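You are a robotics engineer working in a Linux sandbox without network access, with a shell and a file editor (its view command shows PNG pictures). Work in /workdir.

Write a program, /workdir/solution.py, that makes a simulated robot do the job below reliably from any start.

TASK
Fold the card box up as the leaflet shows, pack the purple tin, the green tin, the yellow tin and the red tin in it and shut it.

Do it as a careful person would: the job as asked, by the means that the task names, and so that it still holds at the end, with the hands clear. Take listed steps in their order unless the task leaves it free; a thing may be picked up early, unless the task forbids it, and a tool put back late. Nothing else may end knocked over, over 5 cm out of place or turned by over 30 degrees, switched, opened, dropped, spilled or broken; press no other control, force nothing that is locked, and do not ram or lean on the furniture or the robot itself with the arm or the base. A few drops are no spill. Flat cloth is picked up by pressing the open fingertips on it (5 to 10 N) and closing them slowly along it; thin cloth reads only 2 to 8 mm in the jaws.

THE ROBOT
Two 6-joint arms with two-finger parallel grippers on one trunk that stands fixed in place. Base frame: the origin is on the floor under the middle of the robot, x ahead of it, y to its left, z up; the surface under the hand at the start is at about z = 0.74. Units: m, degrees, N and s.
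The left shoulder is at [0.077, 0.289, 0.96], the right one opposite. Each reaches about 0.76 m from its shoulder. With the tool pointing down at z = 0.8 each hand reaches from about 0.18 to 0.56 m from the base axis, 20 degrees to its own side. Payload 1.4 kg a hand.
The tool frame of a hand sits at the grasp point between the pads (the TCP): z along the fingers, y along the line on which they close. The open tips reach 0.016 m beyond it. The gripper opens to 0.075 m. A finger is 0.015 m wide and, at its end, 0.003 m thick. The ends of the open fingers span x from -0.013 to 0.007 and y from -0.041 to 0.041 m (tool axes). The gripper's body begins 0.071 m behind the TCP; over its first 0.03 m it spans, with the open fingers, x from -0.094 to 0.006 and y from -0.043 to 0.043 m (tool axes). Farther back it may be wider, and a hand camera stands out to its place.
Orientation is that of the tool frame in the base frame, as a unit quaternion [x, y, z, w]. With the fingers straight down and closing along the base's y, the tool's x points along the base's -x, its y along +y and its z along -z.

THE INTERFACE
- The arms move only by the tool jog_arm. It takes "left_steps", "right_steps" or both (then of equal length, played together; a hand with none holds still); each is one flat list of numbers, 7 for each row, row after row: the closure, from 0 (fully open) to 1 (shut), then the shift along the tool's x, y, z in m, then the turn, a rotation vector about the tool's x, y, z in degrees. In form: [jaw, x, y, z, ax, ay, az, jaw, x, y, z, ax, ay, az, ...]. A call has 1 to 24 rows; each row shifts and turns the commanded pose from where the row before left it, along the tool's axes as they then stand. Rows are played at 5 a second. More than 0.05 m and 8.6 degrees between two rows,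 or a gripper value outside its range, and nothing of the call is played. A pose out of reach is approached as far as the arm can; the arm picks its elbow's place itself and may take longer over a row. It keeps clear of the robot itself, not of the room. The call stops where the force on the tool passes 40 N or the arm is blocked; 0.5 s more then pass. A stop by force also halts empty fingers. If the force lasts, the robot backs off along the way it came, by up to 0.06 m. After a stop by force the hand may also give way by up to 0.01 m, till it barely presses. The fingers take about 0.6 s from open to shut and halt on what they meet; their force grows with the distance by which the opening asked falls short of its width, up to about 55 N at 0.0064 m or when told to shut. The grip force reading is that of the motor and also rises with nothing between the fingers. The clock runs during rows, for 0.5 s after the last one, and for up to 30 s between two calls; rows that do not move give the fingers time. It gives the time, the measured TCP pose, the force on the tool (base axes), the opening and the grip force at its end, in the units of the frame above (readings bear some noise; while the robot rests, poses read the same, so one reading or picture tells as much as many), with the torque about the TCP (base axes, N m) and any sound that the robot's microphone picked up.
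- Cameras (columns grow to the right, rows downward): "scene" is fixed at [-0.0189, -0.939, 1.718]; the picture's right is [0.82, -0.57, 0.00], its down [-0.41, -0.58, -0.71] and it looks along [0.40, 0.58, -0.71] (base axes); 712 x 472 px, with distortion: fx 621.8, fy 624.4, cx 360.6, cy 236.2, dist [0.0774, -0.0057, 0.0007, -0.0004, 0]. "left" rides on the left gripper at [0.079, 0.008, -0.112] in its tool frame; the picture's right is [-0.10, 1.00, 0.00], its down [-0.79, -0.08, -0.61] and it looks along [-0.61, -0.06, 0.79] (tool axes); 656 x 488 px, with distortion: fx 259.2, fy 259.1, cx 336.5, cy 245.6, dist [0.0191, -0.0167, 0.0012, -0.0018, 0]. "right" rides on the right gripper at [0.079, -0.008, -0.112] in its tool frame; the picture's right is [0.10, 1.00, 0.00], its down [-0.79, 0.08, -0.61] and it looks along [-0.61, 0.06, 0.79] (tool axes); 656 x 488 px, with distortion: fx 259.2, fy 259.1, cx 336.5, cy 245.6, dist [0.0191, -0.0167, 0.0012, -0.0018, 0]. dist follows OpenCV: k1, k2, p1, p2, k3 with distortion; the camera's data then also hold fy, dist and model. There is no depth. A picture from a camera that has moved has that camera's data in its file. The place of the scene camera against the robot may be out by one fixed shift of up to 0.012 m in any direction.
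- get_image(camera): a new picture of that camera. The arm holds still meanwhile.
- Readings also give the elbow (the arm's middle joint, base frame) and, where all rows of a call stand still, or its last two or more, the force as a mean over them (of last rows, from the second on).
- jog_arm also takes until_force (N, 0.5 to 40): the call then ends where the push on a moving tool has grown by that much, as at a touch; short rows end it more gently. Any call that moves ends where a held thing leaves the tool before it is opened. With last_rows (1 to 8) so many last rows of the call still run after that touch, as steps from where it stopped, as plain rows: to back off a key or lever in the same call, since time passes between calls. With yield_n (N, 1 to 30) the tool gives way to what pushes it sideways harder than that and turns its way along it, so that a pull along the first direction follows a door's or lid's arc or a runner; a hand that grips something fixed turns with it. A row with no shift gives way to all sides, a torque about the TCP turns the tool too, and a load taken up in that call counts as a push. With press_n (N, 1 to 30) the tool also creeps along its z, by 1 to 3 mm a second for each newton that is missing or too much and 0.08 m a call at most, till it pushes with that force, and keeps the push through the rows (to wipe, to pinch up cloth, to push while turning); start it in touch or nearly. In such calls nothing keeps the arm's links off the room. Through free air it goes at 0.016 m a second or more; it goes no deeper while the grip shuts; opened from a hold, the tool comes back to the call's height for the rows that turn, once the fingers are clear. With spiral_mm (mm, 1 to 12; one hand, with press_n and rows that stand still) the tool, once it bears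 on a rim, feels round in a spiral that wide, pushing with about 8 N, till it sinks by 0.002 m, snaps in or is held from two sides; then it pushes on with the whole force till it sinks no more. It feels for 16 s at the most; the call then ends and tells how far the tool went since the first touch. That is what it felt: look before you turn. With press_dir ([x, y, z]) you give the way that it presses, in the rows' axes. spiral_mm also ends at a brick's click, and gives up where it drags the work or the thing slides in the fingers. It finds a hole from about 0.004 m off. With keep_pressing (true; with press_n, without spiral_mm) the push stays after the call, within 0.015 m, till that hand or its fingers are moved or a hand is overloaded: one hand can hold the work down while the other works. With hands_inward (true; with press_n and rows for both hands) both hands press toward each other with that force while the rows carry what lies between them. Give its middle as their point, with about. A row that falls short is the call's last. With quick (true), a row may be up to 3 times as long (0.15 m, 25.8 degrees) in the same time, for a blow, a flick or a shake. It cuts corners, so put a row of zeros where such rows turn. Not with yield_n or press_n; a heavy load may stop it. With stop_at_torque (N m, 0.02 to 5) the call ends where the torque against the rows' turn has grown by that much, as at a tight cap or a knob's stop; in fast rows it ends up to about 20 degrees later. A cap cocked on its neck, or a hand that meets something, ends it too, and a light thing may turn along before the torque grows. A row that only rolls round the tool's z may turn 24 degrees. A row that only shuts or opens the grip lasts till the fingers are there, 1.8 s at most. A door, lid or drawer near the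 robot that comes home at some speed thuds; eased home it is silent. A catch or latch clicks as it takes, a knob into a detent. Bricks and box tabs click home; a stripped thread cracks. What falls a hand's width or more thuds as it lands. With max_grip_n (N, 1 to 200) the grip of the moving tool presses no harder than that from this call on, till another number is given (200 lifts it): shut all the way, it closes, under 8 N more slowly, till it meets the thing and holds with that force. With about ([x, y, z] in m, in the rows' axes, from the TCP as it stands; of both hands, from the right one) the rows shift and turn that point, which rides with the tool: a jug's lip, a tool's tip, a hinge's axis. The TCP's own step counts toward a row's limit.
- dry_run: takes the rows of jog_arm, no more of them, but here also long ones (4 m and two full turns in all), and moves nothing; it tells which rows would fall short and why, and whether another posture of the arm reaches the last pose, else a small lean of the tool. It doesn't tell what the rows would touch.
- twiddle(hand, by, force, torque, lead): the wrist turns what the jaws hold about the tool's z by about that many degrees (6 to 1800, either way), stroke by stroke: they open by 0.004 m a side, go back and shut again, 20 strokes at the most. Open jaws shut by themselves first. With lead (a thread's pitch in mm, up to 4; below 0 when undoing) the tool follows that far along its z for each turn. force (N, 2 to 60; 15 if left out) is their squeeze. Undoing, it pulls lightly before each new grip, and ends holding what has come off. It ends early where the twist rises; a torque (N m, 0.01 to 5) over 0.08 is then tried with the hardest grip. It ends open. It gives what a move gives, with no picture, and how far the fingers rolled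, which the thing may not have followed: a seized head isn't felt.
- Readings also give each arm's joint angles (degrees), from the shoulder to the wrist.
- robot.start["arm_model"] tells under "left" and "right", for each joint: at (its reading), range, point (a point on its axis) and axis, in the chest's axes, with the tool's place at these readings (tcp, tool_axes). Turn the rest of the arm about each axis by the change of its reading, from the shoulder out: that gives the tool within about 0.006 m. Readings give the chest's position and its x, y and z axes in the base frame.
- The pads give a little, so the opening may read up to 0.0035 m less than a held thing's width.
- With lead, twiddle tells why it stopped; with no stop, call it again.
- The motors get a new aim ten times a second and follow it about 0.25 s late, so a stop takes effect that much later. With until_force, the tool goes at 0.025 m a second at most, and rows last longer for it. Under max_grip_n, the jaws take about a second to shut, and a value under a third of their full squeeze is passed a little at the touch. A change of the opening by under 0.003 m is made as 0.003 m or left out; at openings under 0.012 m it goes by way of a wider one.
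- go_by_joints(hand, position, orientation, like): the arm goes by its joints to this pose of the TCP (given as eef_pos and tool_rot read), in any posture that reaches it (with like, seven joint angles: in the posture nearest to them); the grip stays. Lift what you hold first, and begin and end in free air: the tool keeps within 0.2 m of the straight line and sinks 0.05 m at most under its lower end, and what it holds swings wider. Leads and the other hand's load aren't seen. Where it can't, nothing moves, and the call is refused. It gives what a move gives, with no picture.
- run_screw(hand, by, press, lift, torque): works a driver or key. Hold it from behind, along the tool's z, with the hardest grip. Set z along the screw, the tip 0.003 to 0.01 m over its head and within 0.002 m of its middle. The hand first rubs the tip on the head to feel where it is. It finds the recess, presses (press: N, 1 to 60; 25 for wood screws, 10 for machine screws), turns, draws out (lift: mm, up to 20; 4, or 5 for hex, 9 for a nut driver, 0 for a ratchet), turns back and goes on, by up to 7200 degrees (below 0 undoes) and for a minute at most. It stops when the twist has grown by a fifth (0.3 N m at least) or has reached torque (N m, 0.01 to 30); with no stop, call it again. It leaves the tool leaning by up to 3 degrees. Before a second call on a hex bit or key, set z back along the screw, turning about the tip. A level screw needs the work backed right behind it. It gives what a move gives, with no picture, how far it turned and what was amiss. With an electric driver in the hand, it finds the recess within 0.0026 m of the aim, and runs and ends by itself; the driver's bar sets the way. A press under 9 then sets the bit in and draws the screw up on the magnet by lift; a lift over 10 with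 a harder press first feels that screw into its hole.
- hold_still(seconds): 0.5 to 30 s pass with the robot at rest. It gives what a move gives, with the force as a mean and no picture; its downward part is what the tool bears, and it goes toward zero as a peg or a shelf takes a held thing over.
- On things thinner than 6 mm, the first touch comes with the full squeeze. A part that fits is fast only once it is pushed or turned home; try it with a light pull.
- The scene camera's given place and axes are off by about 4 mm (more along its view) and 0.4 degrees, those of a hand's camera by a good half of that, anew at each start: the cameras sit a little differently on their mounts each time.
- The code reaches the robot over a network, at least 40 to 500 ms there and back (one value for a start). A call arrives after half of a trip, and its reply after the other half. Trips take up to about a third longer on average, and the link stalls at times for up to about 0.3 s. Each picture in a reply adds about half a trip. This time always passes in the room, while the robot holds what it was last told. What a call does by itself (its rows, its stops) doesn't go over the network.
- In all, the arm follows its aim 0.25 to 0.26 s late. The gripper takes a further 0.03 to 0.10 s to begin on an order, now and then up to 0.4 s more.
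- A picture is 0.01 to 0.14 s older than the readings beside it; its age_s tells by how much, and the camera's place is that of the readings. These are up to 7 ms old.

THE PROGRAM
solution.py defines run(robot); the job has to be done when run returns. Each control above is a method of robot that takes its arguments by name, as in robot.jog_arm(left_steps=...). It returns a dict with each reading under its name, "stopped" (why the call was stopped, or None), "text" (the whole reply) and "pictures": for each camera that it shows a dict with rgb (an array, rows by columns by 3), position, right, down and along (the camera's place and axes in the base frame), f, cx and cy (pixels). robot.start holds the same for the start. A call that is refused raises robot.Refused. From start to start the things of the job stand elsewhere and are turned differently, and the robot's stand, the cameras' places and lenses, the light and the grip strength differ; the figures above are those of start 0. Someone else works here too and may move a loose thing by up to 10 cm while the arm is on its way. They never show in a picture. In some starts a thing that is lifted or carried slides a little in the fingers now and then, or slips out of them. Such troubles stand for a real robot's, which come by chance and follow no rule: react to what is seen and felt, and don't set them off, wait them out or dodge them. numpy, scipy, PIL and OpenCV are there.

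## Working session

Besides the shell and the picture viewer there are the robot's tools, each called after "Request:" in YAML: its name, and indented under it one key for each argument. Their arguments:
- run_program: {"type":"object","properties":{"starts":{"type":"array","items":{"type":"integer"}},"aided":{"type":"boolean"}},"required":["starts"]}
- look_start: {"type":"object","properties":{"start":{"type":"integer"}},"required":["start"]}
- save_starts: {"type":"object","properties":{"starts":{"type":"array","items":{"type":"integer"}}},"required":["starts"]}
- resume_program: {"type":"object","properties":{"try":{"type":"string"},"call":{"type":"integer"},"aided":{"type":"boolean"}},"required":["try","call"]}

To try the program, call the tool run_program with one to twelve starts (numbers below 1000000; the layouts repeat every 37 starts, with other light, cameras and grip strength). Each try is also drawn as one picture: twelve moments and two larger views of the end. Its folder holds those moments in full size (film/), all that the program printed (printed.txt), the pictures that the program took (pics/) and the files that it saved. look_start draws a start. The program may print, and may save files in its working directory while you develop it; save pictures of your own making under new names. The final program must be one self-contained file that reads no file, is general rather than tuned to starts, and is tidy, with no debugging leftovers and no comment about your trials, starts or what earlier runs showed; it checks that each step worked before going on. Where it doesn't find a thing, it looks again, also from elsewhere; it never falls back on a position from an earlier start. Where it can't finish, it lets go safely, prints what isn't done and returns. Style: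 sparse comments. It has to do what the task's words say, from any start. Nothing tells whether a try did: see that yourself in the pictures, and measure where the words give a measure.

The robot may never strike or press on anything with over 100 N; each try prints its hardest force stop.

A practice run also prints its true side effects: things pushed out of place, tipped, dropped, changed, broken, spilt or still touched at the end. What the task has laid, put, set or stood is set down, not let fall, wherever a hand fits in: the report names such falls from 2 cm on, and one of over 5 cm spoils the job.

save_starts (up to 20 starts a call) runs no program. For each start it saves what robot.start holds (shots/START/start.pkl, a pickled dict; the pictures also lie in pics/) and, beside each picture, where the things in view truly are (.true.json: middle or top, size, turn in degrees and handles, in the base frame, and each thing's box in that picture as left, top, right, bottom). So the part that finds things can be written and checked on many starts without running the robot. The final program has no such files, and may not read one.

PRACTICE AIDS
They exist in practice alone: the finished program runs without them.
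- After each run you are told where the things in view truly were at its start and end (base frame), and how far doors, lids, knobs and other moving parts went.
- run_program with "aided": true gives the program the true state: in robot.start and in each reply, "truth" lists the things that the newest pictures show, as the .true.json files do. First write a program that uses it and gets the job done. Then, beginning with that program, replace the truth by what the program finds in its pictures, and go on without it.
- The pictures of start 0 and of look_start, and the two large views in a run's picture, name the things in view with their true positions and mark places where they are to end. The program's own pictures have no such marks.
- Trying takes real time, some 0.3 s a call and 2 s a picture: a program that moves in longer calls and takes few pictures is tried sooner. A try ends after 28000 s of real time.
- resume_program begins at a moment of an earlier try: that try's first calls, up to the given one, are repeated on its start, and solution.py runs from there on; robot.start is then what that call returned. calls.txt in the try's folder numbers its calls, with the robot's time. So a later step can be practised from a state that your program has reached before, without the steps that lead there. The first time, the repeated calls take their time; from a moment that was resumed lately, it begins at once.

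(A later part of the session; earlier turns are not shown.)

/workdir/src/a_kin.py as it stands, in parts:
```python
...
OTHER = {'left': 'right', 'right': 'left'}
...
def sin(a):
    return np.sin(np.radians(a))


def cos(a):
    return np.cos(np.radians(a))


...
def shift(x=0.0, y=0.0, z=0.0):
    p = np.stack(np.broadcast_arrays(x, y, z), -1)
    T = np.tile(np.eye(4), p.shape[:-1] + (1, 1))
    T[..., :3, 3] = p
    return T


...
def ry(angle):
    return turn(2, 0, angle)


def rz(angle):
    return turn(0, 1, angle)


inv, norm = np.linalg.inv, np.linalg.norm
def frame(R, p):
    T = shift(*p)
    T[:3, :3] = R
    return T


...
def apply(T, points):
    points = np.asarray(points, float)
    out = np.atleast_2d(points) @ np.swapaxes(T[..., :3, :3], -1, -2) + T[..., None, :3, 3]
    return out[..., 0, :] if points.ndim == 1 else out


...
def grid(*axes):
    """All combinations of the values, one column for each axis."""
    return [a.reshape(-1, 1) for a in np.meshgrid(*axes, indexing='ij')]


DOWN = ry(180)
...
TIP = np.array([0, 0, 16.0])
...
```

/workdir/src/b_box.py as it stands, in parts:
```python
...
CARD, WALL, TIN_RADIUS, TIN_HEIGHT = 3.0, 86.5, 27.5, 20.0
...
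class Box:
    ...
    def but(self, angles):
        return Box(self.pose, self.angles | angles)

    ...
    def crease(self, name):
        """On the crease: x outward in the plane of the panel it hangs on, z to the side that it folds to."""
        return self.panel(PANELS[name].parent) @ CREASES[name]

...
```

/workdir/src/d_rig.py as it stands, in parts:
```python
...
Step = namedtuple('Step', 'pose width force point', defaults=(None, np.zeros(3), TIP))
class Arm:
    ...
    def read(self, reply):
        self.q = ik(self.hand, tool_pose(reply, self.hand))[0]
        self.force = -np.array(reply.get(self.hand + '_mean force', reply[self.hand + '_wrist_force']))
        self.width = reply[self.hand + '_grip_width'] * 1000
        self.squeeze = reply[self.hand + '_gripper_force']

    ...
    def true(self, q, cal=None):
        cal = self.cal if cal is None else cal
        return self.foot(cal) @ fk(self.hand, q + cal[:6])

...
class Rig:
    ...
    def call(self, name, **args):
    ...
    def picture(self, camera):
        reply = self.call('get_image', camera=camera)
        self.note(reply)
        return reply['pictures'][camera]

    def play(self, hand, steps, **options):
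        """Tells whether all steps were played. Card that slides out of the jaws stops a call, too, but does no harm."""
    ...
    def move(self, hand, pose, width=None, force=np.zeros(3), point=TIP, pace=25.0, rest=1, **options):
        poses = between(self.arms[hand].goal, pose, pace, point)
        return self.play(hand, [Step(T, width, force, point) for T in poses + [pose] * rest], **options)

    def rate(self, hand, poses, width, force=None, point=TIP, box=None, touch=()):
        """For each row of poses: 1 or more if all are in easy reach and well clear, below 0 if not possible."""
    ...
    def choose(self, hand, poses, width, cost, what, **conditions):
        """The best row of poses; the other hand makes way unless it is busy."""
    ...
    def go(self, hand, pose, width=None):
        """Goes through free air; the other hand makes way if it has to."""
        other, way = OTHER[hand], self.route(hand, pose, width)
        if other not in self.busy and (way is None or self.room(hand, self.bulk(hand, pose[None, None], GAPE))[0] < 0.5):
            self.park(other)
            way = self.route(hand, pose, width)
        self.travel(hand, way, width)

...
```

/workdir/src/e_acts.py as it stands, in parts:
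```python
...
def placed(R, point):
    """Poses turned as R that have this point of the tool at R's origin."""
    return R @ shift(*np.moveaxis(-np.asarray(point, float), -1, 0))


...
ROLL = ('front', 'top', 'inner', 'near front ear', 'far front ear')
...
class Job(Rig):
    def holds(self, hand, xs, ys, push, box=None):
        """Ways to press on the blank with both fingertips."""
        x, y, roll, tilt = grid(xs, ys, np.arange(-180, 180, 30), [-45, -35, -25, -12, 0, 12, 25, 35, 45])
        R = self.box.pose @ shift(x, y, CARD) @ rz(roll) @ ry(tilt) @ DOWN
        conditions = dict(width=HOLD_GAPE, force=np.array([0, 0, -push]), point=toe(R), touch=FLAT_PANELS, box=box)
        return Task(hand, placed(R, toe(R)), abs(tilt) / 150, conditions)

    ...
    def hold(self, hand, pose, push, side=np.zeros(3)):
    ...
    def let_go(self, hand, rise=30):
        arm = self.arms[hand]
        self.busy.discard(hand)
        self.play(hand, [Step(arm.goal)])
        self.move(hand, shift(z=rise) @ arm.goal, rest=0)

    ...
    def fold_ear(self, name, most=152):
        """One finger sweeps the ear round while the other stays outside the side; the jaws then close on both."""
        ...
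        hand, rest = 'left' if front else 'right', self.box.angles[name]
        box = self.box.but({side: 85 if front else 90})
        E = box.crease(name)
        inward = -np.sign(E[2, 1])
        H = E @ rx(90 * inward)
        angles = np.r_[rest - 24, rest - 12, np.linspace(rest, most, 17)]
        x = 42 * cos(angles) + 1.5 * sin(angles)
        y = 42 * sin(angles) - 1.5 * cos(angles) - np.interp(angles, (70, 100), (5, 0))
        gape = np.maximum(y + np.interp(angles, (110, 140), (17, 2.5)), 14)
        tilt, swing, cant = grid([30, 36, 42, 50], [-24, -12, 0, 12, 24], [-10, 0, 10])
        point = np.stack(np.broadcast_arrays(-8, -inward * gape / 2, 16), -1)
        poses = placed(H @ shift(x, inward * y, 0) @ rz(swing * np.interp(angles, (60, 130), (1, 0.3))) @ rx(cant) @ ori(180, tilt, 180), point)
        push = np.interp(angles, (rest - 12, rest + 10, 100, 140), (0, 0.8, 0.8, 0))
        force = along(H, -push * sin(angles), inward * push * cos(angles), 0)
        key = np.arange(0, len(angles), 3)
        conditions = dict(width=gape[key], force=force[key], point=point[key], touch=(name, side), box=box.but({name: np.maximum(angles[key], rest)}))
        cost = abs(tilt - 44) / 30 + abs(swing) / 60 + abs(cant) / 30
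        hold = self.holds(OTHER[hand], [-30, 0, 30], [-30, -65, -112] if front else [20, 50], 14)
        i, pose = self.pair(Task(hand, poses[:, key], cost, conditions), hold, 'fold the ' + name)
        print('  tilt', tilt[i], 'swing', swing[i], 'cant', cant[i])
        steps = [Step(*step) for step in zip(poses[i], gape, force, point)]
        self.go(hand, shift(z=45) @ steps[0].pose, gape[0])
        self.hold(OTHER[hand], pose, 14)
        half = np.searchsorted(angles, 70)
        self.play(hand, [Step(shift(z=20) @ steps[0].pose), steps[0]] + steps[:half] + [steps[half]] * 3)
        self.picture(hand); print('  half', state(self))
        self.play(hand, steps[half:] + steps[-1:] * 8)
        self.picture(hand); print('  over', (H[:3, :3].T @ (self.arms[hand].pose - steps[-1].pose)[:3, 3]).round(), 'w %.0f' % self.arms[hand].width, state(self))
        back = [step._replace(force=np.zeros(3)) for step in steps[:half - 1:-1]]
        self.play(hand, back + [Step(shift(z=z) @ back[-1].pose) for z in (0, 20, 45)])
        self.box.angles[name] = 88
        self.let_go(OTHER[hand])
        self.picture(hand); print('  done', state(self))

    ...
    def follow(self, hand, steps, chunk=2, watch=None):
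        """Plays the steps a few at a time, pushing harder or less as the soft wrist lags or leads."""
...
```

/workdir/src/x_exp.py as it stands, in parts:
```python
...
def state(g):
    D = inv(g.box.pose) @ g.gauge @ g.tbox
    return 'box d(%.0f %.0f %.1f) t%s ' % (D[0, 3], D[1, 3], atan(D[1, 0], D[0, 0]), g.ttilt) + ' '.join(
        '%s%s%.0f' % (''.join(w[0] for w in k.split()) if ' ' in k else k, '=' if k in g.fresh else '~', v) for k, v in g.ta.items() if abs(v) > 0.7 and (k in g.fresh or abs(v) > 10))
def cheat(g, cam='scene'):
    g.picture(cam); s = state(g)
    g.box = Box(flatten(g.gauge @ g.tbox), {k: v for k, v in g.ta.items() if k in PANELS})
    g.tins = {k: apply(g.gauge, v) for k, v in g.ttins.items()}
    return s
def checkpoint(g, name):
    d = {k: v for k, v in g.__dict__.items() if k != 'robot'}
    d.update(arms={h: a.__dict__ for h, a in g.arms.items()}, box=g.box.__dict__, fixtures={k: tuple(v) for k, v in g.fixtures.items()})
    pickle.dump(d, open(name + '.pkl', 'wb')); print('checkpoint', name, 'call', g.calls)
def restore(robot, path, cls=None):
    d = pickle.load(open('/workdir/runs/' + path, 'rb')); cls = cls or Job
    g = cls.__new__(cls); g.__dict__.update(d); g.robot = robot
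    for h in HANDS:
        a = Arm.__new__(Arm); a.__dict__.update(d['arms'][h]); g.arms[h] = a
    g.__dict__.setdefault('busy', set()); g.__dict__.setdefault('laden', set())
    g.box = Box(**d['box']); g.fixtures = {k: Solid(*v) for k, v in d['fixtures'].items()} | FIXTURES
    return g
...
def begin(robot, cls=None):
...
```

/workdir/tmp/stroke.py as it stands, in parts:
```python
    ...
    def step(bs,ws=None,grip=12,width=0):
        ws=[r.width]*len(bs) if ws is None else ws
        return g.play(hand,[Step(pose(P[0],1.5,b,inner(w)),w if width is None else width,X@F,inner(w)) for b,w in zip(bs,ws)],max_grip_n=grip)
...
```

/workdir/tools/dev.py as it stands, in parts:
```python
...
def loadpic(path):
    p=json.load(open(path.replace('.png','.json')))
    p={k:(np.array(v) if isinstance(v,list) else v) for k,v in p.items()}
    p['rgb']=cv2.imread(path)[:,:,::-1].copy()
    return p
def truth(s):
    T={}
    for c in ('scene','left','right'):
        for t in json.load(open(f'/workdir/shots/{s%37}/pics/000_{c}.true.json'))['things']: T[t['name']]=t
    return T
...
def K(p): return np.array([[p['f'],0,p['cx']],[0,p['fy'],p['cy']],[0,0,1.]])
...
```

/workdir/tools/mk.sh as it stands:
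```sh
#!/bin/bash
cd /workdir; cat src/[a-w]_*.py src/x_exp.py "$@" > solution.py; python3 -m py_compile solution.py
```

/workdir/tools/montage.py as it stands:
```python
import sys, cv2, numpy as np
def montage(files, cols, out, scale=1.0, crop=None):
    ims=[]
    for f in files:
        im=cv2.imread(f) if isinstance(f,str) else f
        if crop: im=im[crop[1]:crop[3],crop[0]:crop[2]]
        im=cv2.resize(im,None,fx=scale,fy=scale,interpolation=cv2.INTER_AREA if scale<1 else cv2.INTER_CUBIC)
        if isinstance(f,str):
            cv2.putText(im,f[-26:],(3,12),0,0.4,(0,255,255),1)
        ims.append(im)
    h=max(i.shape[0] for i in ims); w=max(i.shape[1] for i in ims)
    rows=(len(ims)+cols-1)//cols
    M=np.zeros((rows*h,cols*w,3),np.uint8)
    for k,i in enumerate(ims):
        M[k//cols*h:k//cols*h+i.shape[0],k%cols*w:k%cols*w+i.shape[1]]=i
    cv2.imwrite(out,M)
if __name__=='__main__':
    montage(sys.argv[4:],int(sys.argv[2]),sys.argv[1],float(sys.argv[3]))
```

```bash
cd /workdir && head -c 2500 runs/045_start1/printed.txt; echo ------; cat runs/044_start1/printed.txt | cut -c1-200 | tail -30; echo -----; cat runs/048_start1/printed.txt | cut -c1-160 | tail -32
```

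```text
18 w18.1 f0 [-1.2 13.5 25.7] [ 0. -1.  1.] [ -2.  -1. -35.] front=89.8 top=71.5 inner=101.6 
14 w14.4 f0 [-3.3 14.1 26.2] [ 0. -1.  1.] [ -2.  -1. -35.] front=89.3 top=72.7 inner=100.1 
11 w12.9 f9 [-2.  13.4 26. ] [-0. -0.  0.] [ -2.  -0. -36.] front=89.3 top=72.3 inner=100.5 
8 w10.0 f19 [-0.8 13.9 25.8] [-1.  1. -1.] [ -2.   0. -36.] front=90.5 top=68.9 inner=108.3 
low w17.8 f0 [ 0.4 16.9 16.4] [ 0. -0. -1.] [ -2.  -1. -36.] front=90.1 top=70.0 inner=107.2 
f4 w9.6 f20 [-0.6 16.  16.2] [ 2. -2. -3.] [ -2.   0. -36.] front=89.9 top=69.5 inner=109.1 
f7 w9.2 f7 [ 0.1 15.7 15.5] [ 2. -2. -2.] [ -2.   0. -34.] front=89.8 top=87.1 inner=93.4 ['heard: click, click']
f11 w9.2 f7 [ 0.1 15.7 15.5] [ 2. -1. -0.] [ -2.  -0. -33.] front=89.9 top=90.8 inner=89.8 
f16 w9.2 f16 [-0.4 15.9 15.5] [ 1. -1. -1.] [ -2.   0. -33.] front=89.9 top=91.6 inner=89.0 
: [48.6, 30.2, 0.0, 122.4, -4.8, 109.8, 33.8]
left_elbow: [0.161, 0.1851, 1.188]
right_eef_pos: [0.4275, 0.0036, 0.7997]
right_tool_rot: [-0.63, 0.761, 0.158, 0.005]
right_wrist_force: [1.1, 0.3, 33.2]
right_mean force: [1.75, -0.09, 32.93]
right_moment: [0.19, 0.13, -0.02]
right_grip_width: 0.0
right_gripper_force: 42.8
right_joint angles: [36.7, 65.1, 0.0, 45.5, 69.7, 71.8, -42.5]
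right_elbow: [0.2679, -0.1452, 1.071]
left joints allow a turn about the tool's z of: [160.0, -80.0]
chest position: [-0.0004, -0.0001, 0.9601]
chest axes: [[1.0, 0.0, 0.0004], [0.0, 1.0, 0.0], [-0.0004, 0.0, 1.0]]
opened w30.0 f0 [-0.2 15.7 15.7] [ 0. -1.  0.] [ -2.   0. -32.] front=90.5 top=93.9 inner=86.3 
free w30.0 f0 [-0.3 15.7 15.8] [-0. -1. -0.] [ 3.  3. -0.] front=89.5 top=92.8 inner=86.4 
------
  pair press left work 1.50 hold 1.06 gap 1.04 cost 1.10
pinched w9.2 f10 [-4.8 11.6 26.3] [-0. -0. -0.] [-134.4   16.3   30.4] [0. 0. 1.] front=90.5 top=57.7 inner=120.5 
box d(-1 -1 -0.0) t0 ns=88 nfe=90 front=90 top=58 nbe=-6 inner=120 fs=88 ffe~90 fbe=-1
  plan move right score 0.09 of 0.09
  land right -2.5 F -0.7 -> -8.4 rise 0.4 [0.5 1.7]
landed w8.1 f39 [-2.  12.7 26.2] [-3.  2. -1.] [ -3.2 -50.1  58.4] [-4. -2. -8.] front=90.5 top=59.6 inner=119.8 
10 w8.1 f38 [-1.8 12.9 26.2] [-3.  3. -0.] [ -2.4 -49.8  58.4] [  2.   2. -13.] front=90.5 top=59.7 inner=119.8 
20 w8.1 f39 [-1.7 12.9 26.2] [-3.  3. -0.] [ -3.1 -47.8  58.2] [ -3.  -0. -25.] front=90.5 top=59.8 inner=119.7 
28 w8.1 f39 [-1.5 13.1 26. ] [-2.  2. -0.] [ -4.8 -46.1  54. ] [ -1.  -0. -30.] front=90.5 top=59.9 inner=119.6 
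34 w8.1 f39 [-1.5 13.1 26. ] [-2.  2. -0.] [ -3.4 -46.3  54.7] [  0.   1. -36.] front=90.5 top=60.0 inner=119.5 
checkpoint pressed call 229
opened w30.3 f0 [-0.8 14.5 25.5] [ 0. -1.  1.] [ -4.7 -45.9  53.5] [ -2.  -1. -36.] front=90.0 top=72.2 inner=99.6 
free w30.3 f1 [-2.3 13.1 26.5] [-0. -0.  0.] [  0.1 -51.3  87.8] [2. 1. 0.] front=87.7 top=54.2 inner=94.8 
[{'name': 'card box', 'centre': [0.363, -0.058, 0.742], 'size': [0.173, 0.173, 0.003], 'yaw': 166.0, 'tilt': 0, 'foot_top_z': [0.74, 0.743]}, {'name': 'card box inner wall', 'centre': [0.38, 0.01, 0.7
-----
  pair press the tabs home left work 1.35 hold 1.03 gap 0.98 cost 1.38
  pair fold the front wall left work 1.24 hold 1.09 gap 0.98 cost 0.38
  v [15] facing [-1] cant [0] [-33.75]
  land right -2.5 F -0.8 -> -7.4 rise 1.1 [-1.4 -0.1]
  hold right [-24. -66.   4.] tilt 0 [ -4.  -1. -25.]
   32 w32 f12 [-24.  30.] [-32.  43.] [  3. -22.] 89 21 105 89 89 83 83
   36 w19 f25 [-15.  25.] [-18.  35.] [  3. -21.] 90 40 116 90 90 86 86
   40 w16 f3 [-10.  16.] [-9. 11.] [ 6. -1.] 91 57 122 90 90 88 88
   let go w15 f2 [-10.  16.] [-12.  15.] [0. 1.] 90 51 120 90 90 88 88
box d(1 0 -0.7) t0 ns=88 nfe=90 front=90 top=51 nbe=-6 inner=120 fs=88 ffe=90 fbe=-1
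  plan move right score 0.26 of 0.26
STOP right right hand out of reach, approached as far as the arm can: row 10 (row 10: the arm would meet the other arm; short by 0.009 m and 5.0 degrees)
Traceback (most recent call last):
  File "solution.py", line 1027, in run
    g.fold_front(); print(cheat(g)); checkpoint(g,'front')
    ~~~~~~~~~~~~^^
  File "solution.py", line 902, in fold_front
    self.latch_front(press)
    ~~~~~~~~~~~~~~~~^^^^^^^
  File "solution.py", line 908, in latch_front
    self.go('right', shift(z=20) @ pose, 0)
    ~~~~~~~^^^^^^^^^^^^^^^^^^^^^^^^^^^^^^^^
  File "solution.py", line 565, in go
    self.travel(hand, poses, width)
    ~~~~~~~~~~~^^^^^^^^^^^^^^^^^^^^
  File "solution.py", line 573, in travel
    raise Trouble(f'the {hand} arm was stopped on its way')
<run_path>.Trouble: the right arm was stopped on its way
```

```bash
cd /workdir && ls runs/051_start1/pics | tr '\n' ' '; python3 tools/montage.py tmp/m.png 3 0.75 $(ls runs/051_start1/pics/*right.png | tail -6)
```

```text
275_right.json 275_right.png 278_right.json 278_right.png 280_right.json 280_right.png 282_right.json 282_right.png 284_right.json 284_right.png 286_right.json 286_right.png 293_scene.json 293_scene.png 304_right.json 304_right.png 307_right.json 307_right.png 311_right.json 311_right.png 312_scene.json 312_scene.png 323_right.json 323_right.png 326_right.json 326_right.png 330_right.json 330_right.png 331_scene.json 331_scene.png 
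```

View /workdir/tmp/m.png

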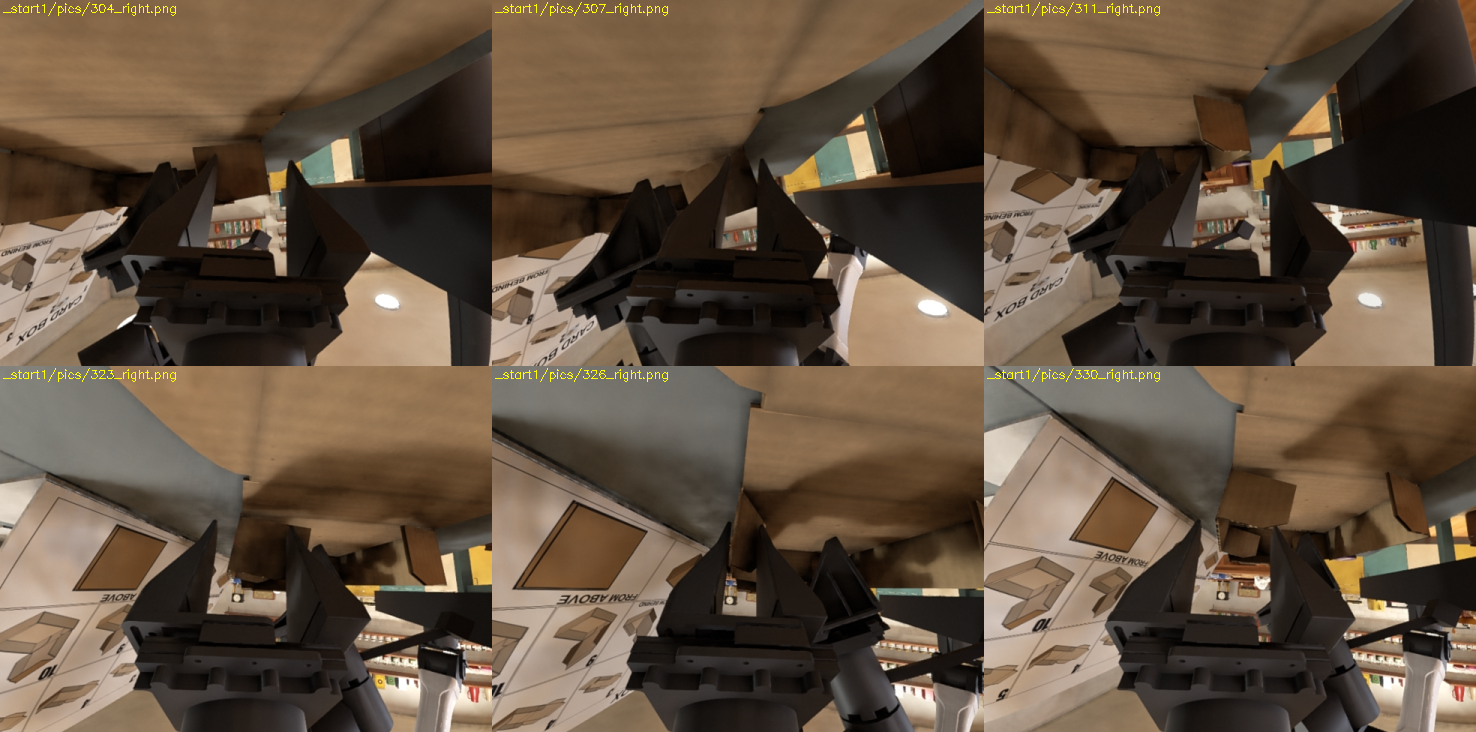

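```bash
cd /workdir
cat > tmp/r.py <<'EOF'
def run(robot):
    g=restore(robot,'044_start1/pressed.pkl')
    g.heard=''
    h='left'; a=g.arms[h]; r=g.arms['right']; G=g.box.crease('front')@shift(z=-1.5)
    def log(t,cam='right'):
        g.picture(cam); print(t,'w%.1f f%.0f'%(a.width,a.squeeze),apply(inv(G)@a.pose,TIP).round(1),a.force.round(),r.force.round(),' '.join('%s=%.1f'%(k,g.ta[k]) for k in('front','top','inner') if k in g.fresh),g.heard)
    T=a.goal
    g.play(h,[Step(T,0)]*5,max_grip_n=14); log('14')
    for dz,f in ((3,8),(6,14),(9,18),(12,22)):
        g.play(h,[Step(shift(z=-dz)@T,0,np.array([0,0,-f]))]*3); log('dz%d'%dz)
        if 'click' in g.heard: break
    T=a.pose
    for f in (4,7):
        g.play(h,[Step(T,0)]*6,max_grip_n=f); log('f%d'%f)
    g.let_go('right')
    g.play(h,[Step(T,30)]*5,max_grip_n=200); g.let_go('left',60); g.busy=set()
    print(cheat(g)); checkpoint(g,'front')
EOF
tools/mk.sh tmp/r.py && echo ok
```

```text
ok
```

Request:
resume_program:
  try: "044_start1"
  call: 229
  aided: true

```text
start 1: the program ran to its end; ended at 392 s after 16 calls; force stops 0; side effects: none; picture: runs/052_start1/film.png
truly, at the start (base frame, m): card box middle [0.372, -0.068, 0.741], turned 170.0 degrees; purple tin middle [0.247, 0.244, 0.75], turned 68.0 degrees; card box inside top [0.372, -0.07, 0.743], turned 170.0 degrees; green tin middle [0.344, 0.269, 0.75], turned -8.0 degrees; yellow tin middle [0.422, 0.243, 0.75], turned -84.0 degrees; red tin middle [0.509, 0.229, 0.75], turned -97.0 degrees; card box right side middle [0.262, -0.049, 0.741], turned to 0.0 degrees (shut 90.0, open 0.0); card box right front ear middle [0.281, 0.061, 0.741], turned to -0.0 degrees (shut 90.0, open 0.0); card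 box front wall middle [0.392, 0.042, 0.741], turned to -0.0 degrees (shut 90.0, open 0.0); card box wall top middle [0.396, 0.071, 0.741], turned to -0.0 degrees (shut 90.0, open 0.0); card box right back ear middle [0.243, -0.16, 0.741], turned to 0.0 degrees (shut 90.0, open 0.0); card box inner wall middle [0.401, 0.099, 0.741], turned to -0.0 degrees (shut 90.0, open 0.0); card box back wall middle [0.353, -0.179, 0.741], turned to -0.0 degrees (shut 90.0, open 0.0); card box left side middle [0.483, -0.087, 0.741], turned to 0.0 degrees (shut 90.0, open 0.0); card box left front ear middle [0.502, 0.023, 0.741], turned to -0.0 degrees (shut 90.0, open 0.0); card box right lid wing middle [0.234, -0.27, 0.741], turned to 0.0 degrees (shut 90.0, open 0.0)
truly, at the end (base frame, m): card box middle [0.361, -0.065, 0.742], turned 166.0 degrees; purple tin middle [0.247, 0.244, 0.75], turned 68.0 degrees; card box inside top [0.361, -0.067, 0.743], turned 166.0 degrees; green tin middle [0.344, 0.269, 0.75], turned -8.0 degrees; yellow tin middle [0.422, 0.243, 0.75], turned -84.0 degrees; red tin middle [0.509, 0.229, 0.75], turned -97.0 degrees; card box wall top middle [0.382, 0.016, 0.792], turned to 92.7 degrees (shut 90.0, open 0.0); card box front wall middle [0.382, 0.019, 0.767], turned to 89.5 degrees (shut 90.0, open 0.0); card box inner wall middle [0.381, 0.012, 0.767], turned to 86.5 degrees (shut 90.0, open 0.0); card box left front ear middle [0.437, 0.002, 0.767], turned to 89.6 degrees (shut 90.0, open 0.0); card box right front ear middle [0.326, 0.03, 0.767], turned to 89.6 degrees (shut 90.0, open 0.0); card box left side middle [0.445, -0.086, 0.767], turned to 89.7 degrees (shut 90.0, open 0.0); card box right side middle [0.277, -0.044, 0.767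], turned to 89.7 degrees (shut 90.0, open 0.0); box leaflet middle [0.627, -0.041, 0.873], turned -93.0 degrees; card box left back ear middle [0.419, -0.195, 0.767], turned to -1.2 degrees (shut 90.0, open 0.0); card box back wall middle [0.334, -0.174, 0.742], turned to 0.0 degrees (shut 90.0, open 0.0)
truly, parts that move: card box right side turns from 90 (shut) to 0 (open) degrees: 0 at the start, 0 to 89.7 on the way, 89.7 at the end; card box right front ear turns from 90 (shut) to 0 (open) degrees: -0 at the start, -0 to 90 on the way, 89.6 at the end; card box front wall turns from 90 (shut) to 0 (open) degrees: -0 at the start, -0 to 90.5 on the way, 89.5 at the end; card box wall top turns from 90 (shut) to 0 (open) degrees: -0 at the start, -0 to 94.3 on the way, 92.7 at the end; card box right back ear turns from 90 (shut) to 0 (open) degrees: 0 at the start, -6 to 0 on the way, -6 at the end; card box inner wall turns from 90 (shut) to 0 (open) degrees: -0 at the start, -0 to 119.5 on the way, 86.5 at the end; card box back wall turns from 90 (shut) to 0 (open) degrees: -0 at the start, -0.8 to -0 on the way, 0 at the end; card box left side turns from 90 (shut) to 0 (open) degrees: 0 at the start, 0 to 89.7 on the way, 89.7 at the end
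14 w8.1 f39 [-1.7 13.2 25.9] [-0.  0.  0.] [ -3.  -1. -38.] front=90.5 top=60.1 inner=119.3 
dz3 w8.1 f39 [-2.3 11.  26.7] [  2.  -0. -16.] [ -3.  -1. -37.] front=90.5 top=60.9 inner=118.6 
dz6 w9.2 f15 [-2.5 10.7 22.3] [  2.  -0. -21.] [ -3.   0. -33.] front=90.2 top=94.2 inner=86.3 heard: click, click
f4 w9.2 f6 [-1.3 14.1 19.7] [-3.  3.  2.] [ -2.  -1. -33.] front=90.1 top=94.3 inner=86.2 heard: click, click
f7 w9.2 f7 [-1.2 14.3 19.6] [-3.  2.  2.] [ -2.  -0. -33.] front=90.1 top=94.3 inner=86.2 heard: click, click
box d(-1 2 0.2) t0 ns=90 nfe=90 front=90 top=93 inner=86 fs=90 ffe=90 fbe=-1
checkpoint front call 245
```

```bash
cd /workdir
python3 - <<'EOF'
import re
p='/workdir/src/e_acts.py'; s=open(p).read()
s=s.replace("gape = np.maximum(y + np.interp(angles, (110, 140), (17, 2.5)), 14)","gape = np.maximum(y + np.interp(angles, (118, 142), (25, 2.5)), 14)")
s=s.replace("""        self.hold(OTHER[hand], pose, 14)
        half = np.searchsorted(angles, 70)
        self.play(hand, [Step(shift(z=20) @ steps[0].pose), steps[0]] + steps[:half] + [steps[half]] * 3)
        self.picture(hand); print('  half', state(self))
        self.play(hand, steps[half:] + steps[-1:] * 8)
""","""        self.hold(OTHER[hand], pose, 20)
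        half = np.searchsorted(angles, 70)
        self.play(hand, [Step(shift(z=20) @ steps[0].pose), steps[0]])

        def log(k, step, bias):
            if k >= 8:
                self.picture(hand); print('  ', k, (H[:3, :3].T @ (apply(self.arms[hand].pose, step.point) - apply(step.pose, step.point)) * [1, inward, 1]).round(), (H[:3, :3].T @ bias * [1, inward, 1]).round(1), state(self))

        self.follow(hand, steps, 2, log)
        self.call('hold_still', seconds=2)
""").replace("[20, 50], 14)","[20, 50], 20)")
open(p,'w').write(s)
EOF
cat > tmp/r.py <<'EOF'
def run(robot):
    g=restore(robot,'052_start1/front.pkl')
    for name in ('near back ear','far back ear'):
        g.fold_ear(name,158); cheat(g)
    checkpoint(g,'tray')
EOF
tools/mk.sh tmp/r.py && python3 tools/mock.py 1 | grep -v '^   ' | cut -c1-150
```

```text
  pair fold the near back ear right work 1.00 hold 1.13 gap 0.81 cost 0.68
  tilt [42] swing [12] cant [-10]
  hold left [-26.  40. -21.] tilt 12 [ 0.  0. -0.]
  over [-0. -1. -2.] w 20 box d(11 -0 4.2) t0 
  done box d(11 -0 4.2) t0 
  pair fold the far back ear right work 1.50 hold 0.98 gap 0.95 cost 0.15
  tilt [42] swing [0] cant [0]
  hold left [-56.  65. -19.] tilt 12 [ 0.  0. -0.]
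  over [ 1. -1. -2.] w 20 box d(11 -0 4.2) t0 
  done box d(11 -0 4.2) t0 
checkpoint tray call 301
rows 149
```

Request:
resume_program:
  try: "052_start1"
  call: 245
  aided: true

```text
start 1: the program ran to its end; ended at 475 s after 66 calls; force stops 0; side effects: none; picture: runs/053_start1/film.png
truly, at the start (base frame, m): card box middle [0.372, -0.068, 0.741], turned 170.0 degrees; purple tin middle [0.247, 0.244, 0.75], turned 68.0 degrees; card box inside top [0.372, -0.07, 0.743], turned 170.0 degrees; green tin middle [0.344, 0.269, 0.75], turned -8.0 degrees; yellow tin middle [0.422, 0.243, 0.75], turned -84.0 degrees; red tin middle [0.509, 0.229, 0.75], turned -97.0 degrees; card box right side middle [0.262, -0.049, 0.741], turned to 0.0 degrees (shut 90.0, open 0.0); card box right front ear middle [0.281, 0.061, 0.741], turned to -0.0 degrees (shut 90.0, open 0.0); card box front wall middle [0.392, 0.042, 0.741], turned to -0.0 degrees (shut 90.0, open 0.0); card box wall top middle [0.396, 0.071, 0.741], turned to -0.0 degrees (shut 90.0, open 0.0); card box right back ear middle [0.243, -0.16, 0.741], turned to 0.0 degrees (shut 90.0, open 0.0); card box inner wall middle [0.401, 0.099, 0.741], turned to -0.0 degrees (shut 90.0, open 0.0); card box back wall middle [0.353, -0.179, 0.741], turned to -0.0 degrees (shut 90.0, open 0.0); card box left side middle [0.483, -0.087, 0.741], turned to 0.0 degrees (shut 90.0, open 0.0); card box left front ear middle [0.502, 0.023, 0.741], turned to -0.0 degrees (shut 90.0, open 0.0); card box right lid wing middle [0.234, -0.27, 0.741], turned to 0.0 degrees (shut 90.0, open 0.0)
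truly, at the end (base frame, m): card box middle [0.361, -0.065, 0.742], turned 166.0 degrees; purple tin middle [0.247, 0.244, 0.75], turned 68.0 degrees; card box inside top [0.361, -0.066, 0.743], turned 166.0 degrees; green tin middle [0.344, 0.269, 0.75], turned -8.0 degrees; yellow tin middle [0.422, 0.243, 0.75], turned -84.0 degrees; red tin middle [0.509, 0.229, 0.75], turned -97.0 degrees; card box wall top middle [0.382, 0.016, 0.792], turned to 92.6 degrees (shut 90.0, open 0.0); card box inner wall middle [0.381, 0.013, 0.767], turned to 86.6 degrees (shut 90.0, open 0.0); card box right front ear middle [0.327, 0.03, 0.766], turned to 89.6 degrees (shut 90.0, open 0.0); card box front wall middle [0.382, 0.02, 0.767], turned to 89.5 degrees (shut 90.0, open 0.0); card box left back ear middle [0.398, -0.158, 0.767], turned to 92.8 degrees (shut 90.0, open 0.0); card box right side middle [0.278, -0.044, 0.767], turned to 91.5 degrees (shut 90.0, open 0.0); card box left front ear middle [0.437, 0.002, 0.767], turned to 89.6 degrees (shut 90.0, open 0.0); card box back wall middle [0.334, -0.174, 0.742], turned to 0.0 degrees (shut 90.0, open 0.0); card box left side middle [0.445, -0.086, 0.767], turned to 89.8 degrees (shut 90.0, open 0.0); card box right back ear middle [0.286, -0.13, 0.766], turned to 93.8 degrees (shut 90.0, open 0.0)
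truly, parts that move: card box right side turns from 90 (shut) to 0 (open) degrees: 0 at the start, 0 to 91.5 on the way, 91.5 at the end; card box right front ear turns from 90 (shut) to 0 (open) degrees: -0 at the start, -0 to 90 on the way, 89.6 at the end; card box front wall turns from 90 (shut) to 0 (open) degrees: -0 at the start, -0 to 90.5 on the way, 89.5 at the end; card box wall top turns from 90 (shut) to 0 (open) degrees: -0 at the start, -0 to 94.3 on the way, 92.6 at the end; card box right back ear turns from 90 (shut) to 0 (open) degrees: 0 at the start, -6 to 163.1 on the way, 93.8 at the end; card box inner wall turns from 90 (shut) to 0 (open) degrees: -0 at the start, -0 to 119.5 on the way, 86.6 at the end; card box back wall turns from 90 (shut) to 0 (open) degrees: -0 at the start, -0.8 to -0 on the way, 0 at the end; card box left side turns from 90 (shut) to 0 (open) degrees: 0 at the start, 0 to 89.8 on the way, 89.8 at the end
  pair fold the near back ear right work 1.00 hold 1.13 gap 0.81 cost 0.68
  tilt [42] swing [12] cant [-10]
  land left -2.5 F -0.9 -> -5.0 rise 1.5 [-0.9  0.7]
  hold left [ 0. 20.  5.] tilt 12 [ -2.   1. -20.]
   8 [ 1. -1. -0.] [ 0.4  0.4 -0.6] box d(-0 -0 -0.0) t0 ns=90 nfe=90 front=90 top=93 nbe=67 inner=87 fs=90 ffe=90
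   10 [ 1.  0. -1.] [ 0.3  0.4 -0.5] box d(-0 -0 -0.0) t0 ns=90 nfe=90 front=90 top=93 nbe=85 inner=87 fs=90 ffe=90
   12 [ 1.  0. -2.] [ 0.1  0.3 -0.3] box d(-0 -0 -0.0) t0 ns=90 nfe=90 front=90 top=93 nbe=104 inner=87 fs=90 ffe=90
   14 [ 2.  1. -0.] [-0.2  0.1 -0.2] box d(-0 -0 -0.0) t0 ns=90 nfe=90 front=90 top=93 nbe=123 inner=87 fs=90 ffe=90
   16 [ 5. -5. -3.] [-0.9  0.9  0.2] box d(-0 -0 -0.0) t0 ns=92 nfe=90 front=90 top=93 nbe=149 inner=87 fs=90 ffe=90 fbe=-1
   18 [ 4. -5. -2.] [-1.5  1.7  0.5] box d(-0 -0 0.1) t0 ns=92 nfe=90 front=90 top=93 nbe=163 inner=87 fs=90 ffe=90 fbe=-1
  over [ 3. -5. -2.] w 18 box d(-0 -0 0.1) t0 ns=92 nfe=90 front=90 top=93 nbe=163 inner=87 fs=90 ffe=90 fbe=-1
  done box d(-0 -0 0.1) t0 ns=92 nfe=90 front=90 top=93 nbe=94 inner=87 fs=90 ffe=90
  pair fold the far back ear right work 1.50 hold 0.92 gap 1.00 cost 0.15
  tilt [42] swing [0] cant [0]
  land left -2.5 F -0.8 -> -4.3 rise 1.2 [ 1.1 -1.8]
  hold left [-29.  48.   5.] tilt 12 [ -2.   1. -21.]
   8 [-2. -3.  1.] [ 0.2 -0.1  1.1] box d(1 0 -0.0) t0 ns=92 nfe=90 front=90 top=93 nbe=94 inner=87 fs=90 ffe~90 fbe=68
   10 [-1.  1. -0.] [ 0.4 -0.3  1.1] box d(1 0 -0.0) t0 ns=92 nfe=90 front=90 top=93 nbe=94 inner=87 fs=90 ffe~90 fbe=90
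   12 [-1. -0.  1.] [ 0.5 -0.2  0.9] box d(1 0 -0.0) t0 ns=92 nfe=90 front=90 top=93 nbe=94 inner=87 fs=90 ffe~90 fbe=109
   14 [1. 1. 1.] [ 0.4 -0.4  0.8] box d(0 -0 -0.0) t0 ns=92 nfe=90 front=90 top=93 nbe=94 inner=87 fs=90 ffe=90 fbe=127
   16 [ 3. -0. -0.] [-0.  -0.4  0.8] box d(0 -0 -0.0) t0 ns=92 nfe=90 front=90 top=93 nbe=94 inner=87 fs=90 ffe=90 fbe=146
   18 [ 1. -5.  0.] [-0.2  0.3  0.7] box d(0 -0 0.0) t0 ns=92 nfe=90 front=90 top=93 nbe=94 inner=87 fs=90 ffe~90 fbe=162
  over [1. 5. 1.] w 20 box d(0 -0 0.0) t0 ns=92 nfe=90 front=90 top=93 nbe=94 inner=87 fs=90 ffe~90 fbe=162
  done box d(0 -0 0.0) t0 ns=92 nfe=90 front=90 top=93 nbe=94 inner=87 fs=90 ffe=90 fbe=93
checkpoint tray call 311
```

```bash
cd /workdir
python3 tools/montage.py tmp/m.png 3 0.7 $(for s in 1 22 12 15 27 34; do echo shots/$s/pics/000_scene.png; done)
```

```text
(no output)
```

View /workdir/tmp/m.png

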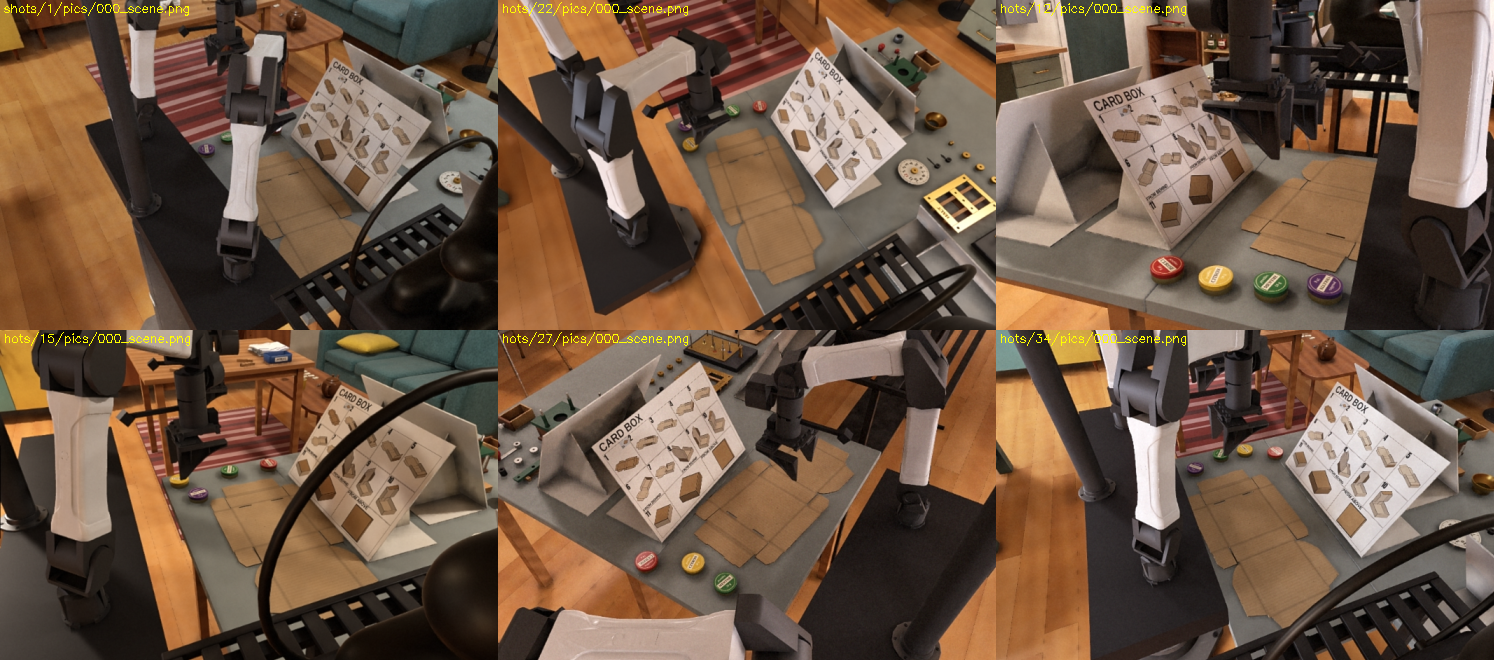

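```bash
cd /workdir && cat > tmp/a5.py <<'EOF'
import sys; sys.path.insert(0,'tools')
from dev import *
L={1:[(272,297),(445,205)],22:[(260,325),(420,228)],34:[(204,325),(447,207)],15:[(165,327),(420,267)]}
for s,pts in L.items():
    p=loadpic(f'shots/{s}/pics/000_scene.png'); T=truth(s); l=T['box leaflet']; c=np.array(l['centre']); a=np.radians(l['yaw']+90)
    R=np.array([[np.cos(a),np.sin(a),0],[-np.sin(a),np.cos(a),0],[0,0,1]])
    n=cv2.undistortPoints(np.array(pts,float)[:,None]/0.7,K(p),np.array(p['dist'],float))[:,0]
    d=np.c_[n,np.ones(2)]@np.array([p['right'],p['down'],p['along']])
    print(s,'leaflet',c,l['yaw'],'cam',(R@(p['position']-c*[1,1,0])).round(2))
    for z in (0.8,0.9,1.0,1.1):
        P=p['position']+d*((z-p['position'][2])/d[:,2])[:,None]
        print('   ',z,((P-c*[1,1,0])@R.T)[:,:2].round(3).tolist())
import collections
for s in range(37):
    T=truth(s); 
    if 'box leaflet' not in T or 'card box' not in T: print(s,'-'); continue
    l=T['box leaflet']; c=np.array(l['centre']); a=np.radians(l['yaw']+90); b=T['card box']
    R=np.array([[np.cos(a),np.sin(a)],[-np.sin(a),np.cos(a)]])
    print(s,(c[:2]*1000).round(),l['yaw']+90,'box',(np.array(b['centre'][:2])*1000).round(),(b['yaw'])%360-180,'rel',(R@(np.array(b['centre'])-c)[:2]*1000).round(),b['yaw']%360-180-l['yaw']-90)
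EOF
python3 tmp/a5.py
```

```text
Traceback (most recent call last):
  File "/workdir/tmp/a5.py", line 5, in <module>
    p=loadpic(f'shots/{s}/pics/000_scene.png'); T=truth(s); l=T['box leaflet']; c=np.array(l['centre']); a=np.radians(l['yaw']+90)
                                                              ~^^^^^^^^^^^^^^^
KeyError: 'box leaflet'
```

```bash
cd /workdir && grep -l leaflet shots/*/pics/*.true.json | wc -l; python3 - <<'EOF'
import json,glob
d=json.load(open('/workdir/shots/22/pics/000_scene.true.json')); print(d.keys(),[t['name'] for t in d['things']])
import collections
c=collections.Counter()
for f in glob.glob('/workdir/shots/*/pics/*.true.json'):
    for t in json.load(open(f))['things']: c[t['name']]+=1
print(c)
print(json.load(open('/workdir/shots/22/pics/000_scene.json')))
EOF
grep -h -o "box leaflet[^;]*" runs/*/printed.txt | head -3
```

```text
3
dict_keys(['time_s', 'things']) ['card box', 'purple tin', 'card box inside', 'green tin', 'yellow tin', 'red tin', 'card box right front ear', 'card box right side', 'card box front wall', 'card box right back ear', 'card box wall top', 'card box inner wall', 'card box back wall', 'card box left front ear', 'card box left side', 'card box right lid wing']
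Counter({'card box': 111, 'purple tin': 111, 'card box inside': 111, 'green tin': 111, 'yellow tin': 111, 'red tin': 111, 'card box right side': 111, 'card box front wall': 111, 'card box right front ear': 111, 'card box wall top': 111, 'card box back wall': 111, 'card box right back ear': 108, 'card box inner wall': 105, 'card box left side': 105, 'card box left front ear': 72, 'card box right lid wing': 66, 'card box left back ear': 63, 'card box lid': 33, 'box leaflet': 3})
{'position': [0.1865, -0.6899, 1.6677], 'right': [0.8713, -0.4907, 0.0], 'down': [-0.4209, -0.7474, -0.5141], 'along': [0.2523, 0.448, -0.8577], 'f': 439.1, 'cx': 360.6, 'cy': 236.2, 'fy': 441.0, 'dist': [0.0774, -0.0057, 0.0007, -0.0004, 0], 'model': 'radial', 'age_s': 0.091}
```

```bash
cd /workdir && cat > tmp/a5.py <<'EOF'
import sys; sys.path.insert(0,'tools')
from dev import *
L={1:[(272,297),(445,205),(380,208),(297,153)],22:[(260,325),(420,228),(337,207),(271,129)],34:[(204,325),(447,207),(332,227),(263,135)],15:[(165,327),(420,267),(385,231),(288,141)]}
for s,pts in L.items():
    p=loadpic(f'shots/{s}/pics/000_scene.png'); T=truth(s); b=T['card box']
    n=cv2.undistortPoints(np.array(pts,float)[:,None]/0.7,K(p),np.array(p['dist'],float))[:,0]
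    d=np.c_[n,np.ones(4)]@np.array([p['right'],p['down'],p['along']])
    at=lambda z:p['position']+d*((z-p['position'][2])/d[:,2])[:,None]
    a,c=at(0.74)[2:]; e=(c-a)/np.linalg.norm(c-a); R=np.array([[e[1],-e[0],0],e,[0,0,1]])
    print(s,'corners',a.round(3),c.round(3),'box',b['centre'],b['yaw'],(R@(b['centre']-a)).round(3),'cam',(R@(p['position']-a)).round(2))
    for z in (0.8,0.9,1.0,1.1):
        print('   ',z,((at(z)[:2]-a)@R.T)[:,:2].round(3).tolist())
EOF
python3 tmp/a5.py
```

```text
1 corners [ 0.564 -0.266  0.74 ] [0.509 0.068 0.74 ] box [0.372, -0.068, 0.741] 170.0 [-0.158  0.226  0.001] cam [-0.87 -0.44  0.92]
    0.8 [[-0.467, -0.039], [0.086, -0.135]]
    0.9 [[-0.514, -0.086], [-0.025, -0.17]]
    1.0 [[-0.56, -0.132], [-0.136, -0.205]]
    1.1 [[-0.607, -0.178], [-0.247, -0.24]]
22 corners [ 0.621 -0.476  0.74 ] [ 0.599 -0.101  0.74 ] box [0.45, -0.247, 0.741] 170.0 [-0.157  0.239  0.001] cam [-0.45 -0.19  0.93]
    0.8 [[-0.397, -0.146], [0.127, -0.187]]
    0.9 [[-0.403, -0.151], [0.061, -0.187]]
    1.0 [[-0.409, -0.156], [-0.005, -0.187]]
    1.1 [[-0.414, -0.161], [-0.071, -0.187]]
34 corners [ 0.465 -0.334  0.74 ] [0.448 0.081 0.74 ] box [0.316, -0.121, 0.741] -176.0 [-0.14   0.219  0.001] cam [-0.4  -0.38  0.71]
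    0.8 [[-0.378, -0.119], [0.257, -0.093]]
    0.9 [[-0.381, -0.16], [0.157, -0.138]]
    1.0 [[-0.384, -0.2], [0.056, -0.183]]
    1.1 [[-0.387, -0.241], [-0.044, -0.227]]
15 corners [ 0.662 -0.288  0.74 ] [0.645 0.163 0.74 ] box [0.5, -0.054, 0.741] 179.0 [-0.153  0.24   0.001] cam [-0.55 -0.48  0.61]
    0.8 [[-0.514, -0.076], [-0.061, -0.147]]
    0.9 [[-0.52, -0.149], [-0.149, -0.208]]
    1.0 [[-0.526, -0.223], [-0.238, -0.268]]
    1.1 [[-0.532, -0.296], [-0.327, -0.328]]
```

```bash
cd /workdir
cat > src/f_lid.py <<'EOF'


def pinch(cant, facing):
    """In a flap's frame: the jaws on its faces, the tips toward the crease and turned by cant along it."""
    return rz(cant) @ ry(90) @ rz(90 * facing) @ DOWN


def pad(facing, gape, x=0.0):
    """The tip of the finger that lies on a flap's outer face, in the tool's frame."""
    return np.stack(np.broadcast_arrays(x, -facing * gape / 2, 16.0), -1)


LID = ('back', 'lid', 'tuck', 'near wing', 'far wing')


class Job(Job):
    def fold_back(self):
        """Tips the tray over its back crease while the table keeps the lid flat."""
        hand, arm = 'right', self.arms['right']
        G, B = self.box.crease('back'), self.box.pose
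        angles = np.linspace(0, 91, 14)
        tip = G @ ry(angles) @ inv(G)
        v, facing, cant = grid([-45, -20, 0, 20, 45], [0, 180], np.arange(-20, 56, 7.5))
        grip = placed(B @ shift(v, 83.3, 26) @ ry(-cant) @ rz(facing) @ DOWN, TIP)
        key = [0, 4, 7, 10, 13]
        box = Box(tip[key] @ B, self.box.angles | {'back': angles[key]})
        i = self.choose(hand, tip[key] @ grip, 30, abs(cant) / 100 + abs(v) / 150, 'fold the back wall', box=box, touch=ROLL)
        grip = grip[i, 0]
        print('  v', v[i], 'facing', facing[i], 'cant', cant[i])
        heel = (inv(grip) @ G)[:3, 3]
        self.go(hand, shift(z=45) @ grip, 40)
        self.move(hand, grip)
        self.play(hand, [Step(grip, 0)] * 6, max_grip_n=25)
        self.picture('scene'); print('  w', arm.width, arm.squeeze, state(self))
        steps = [Step(T @ grip, 0, np.array([0, 0, -4.0 * min(1, a / 10)]), heel) for a, T in zip(angles, tip)]
        self.play(hand, steps[:7] + steps[6:7])
        self.picture('scene'); print('  half', arm.force.round(), state(self))
        self.play(hand, steps[7:] + steps[-1:] * 3)
        self.picture('scene'); print('  top', arm.force.round(), state(self))
        self.play(hand, steps[::-1] + steps[:1] * 2)
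        self.play(hand, [Step(grip, 35)] * 4, max_grip_n=200)
        self.let_go(hand, 50)
        self.box.angles['back'] = 46

    def hold_tray(self):
        hold = self.holds('left', [-30, 0, 30], [20, 45], 22)
        cost = hold.cost + apply(inv(self.box.pose) @ hold.poses, [0, 0, -166])[..., 1] / -300
        self.hold('left', hold.poses[self.choose('left', hold.poses, cost=cost, what='hold the tray', **hold.conditions), 0], 22)

    def reach_lid(self, name, poses, facing, edge):
        """Open jaws come down over a point of the lid at rest, then the rear finger lifts it to where the poses begin."""

    def roll_flap(self, name, most):
        """Pinches a flap of the raised lid and turns it about its crease."""
        hand, arm, box = 'right', self.arms['right'], self.box
        rest, wing = box.angles['back'], name != 'tuck'
        e = -1 if name == 'far wing' else 1
        if wing:
            first, last, cant, facing, v = grid([50, 62, 74, 86], [35, 50, 62, 74, 86], e * np.array([50, 60, 70, 80]), [-e], [e * 27])
            depth = 29
        else:
            first, last, cant, facing, v = grid([50, 62, 74, 86], [5, 15, 25, 35], np.arange(-45, 46, 15), [-1, 1], [-40, 0, 40])
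            depth = 17 + abs(cant) / 8
        t = np.linspace(0, 1, 21)
        flap = box.angles[name] + (most - box.angles[name]) * t

        def states(t, flap):
            return box.but({'back': first + (last - first) * t, name: flap})

        def poses(t, flap, gape=CARD):
            return placed(states(t, flap).crease(name) @ ry(-flap) @ shift(depth, v, -CARD / 2) @ pinch(cant, facing), pad(facing, gape))

        key = np.arange(0, 21, 4)
        score = np.array([self.rate(hand, poses(t[k], flap[k]), 8, box=states(t[k], flap[k]), touch=(name,)) for k in key])
EOF
echo
```

```text
(no output)
```

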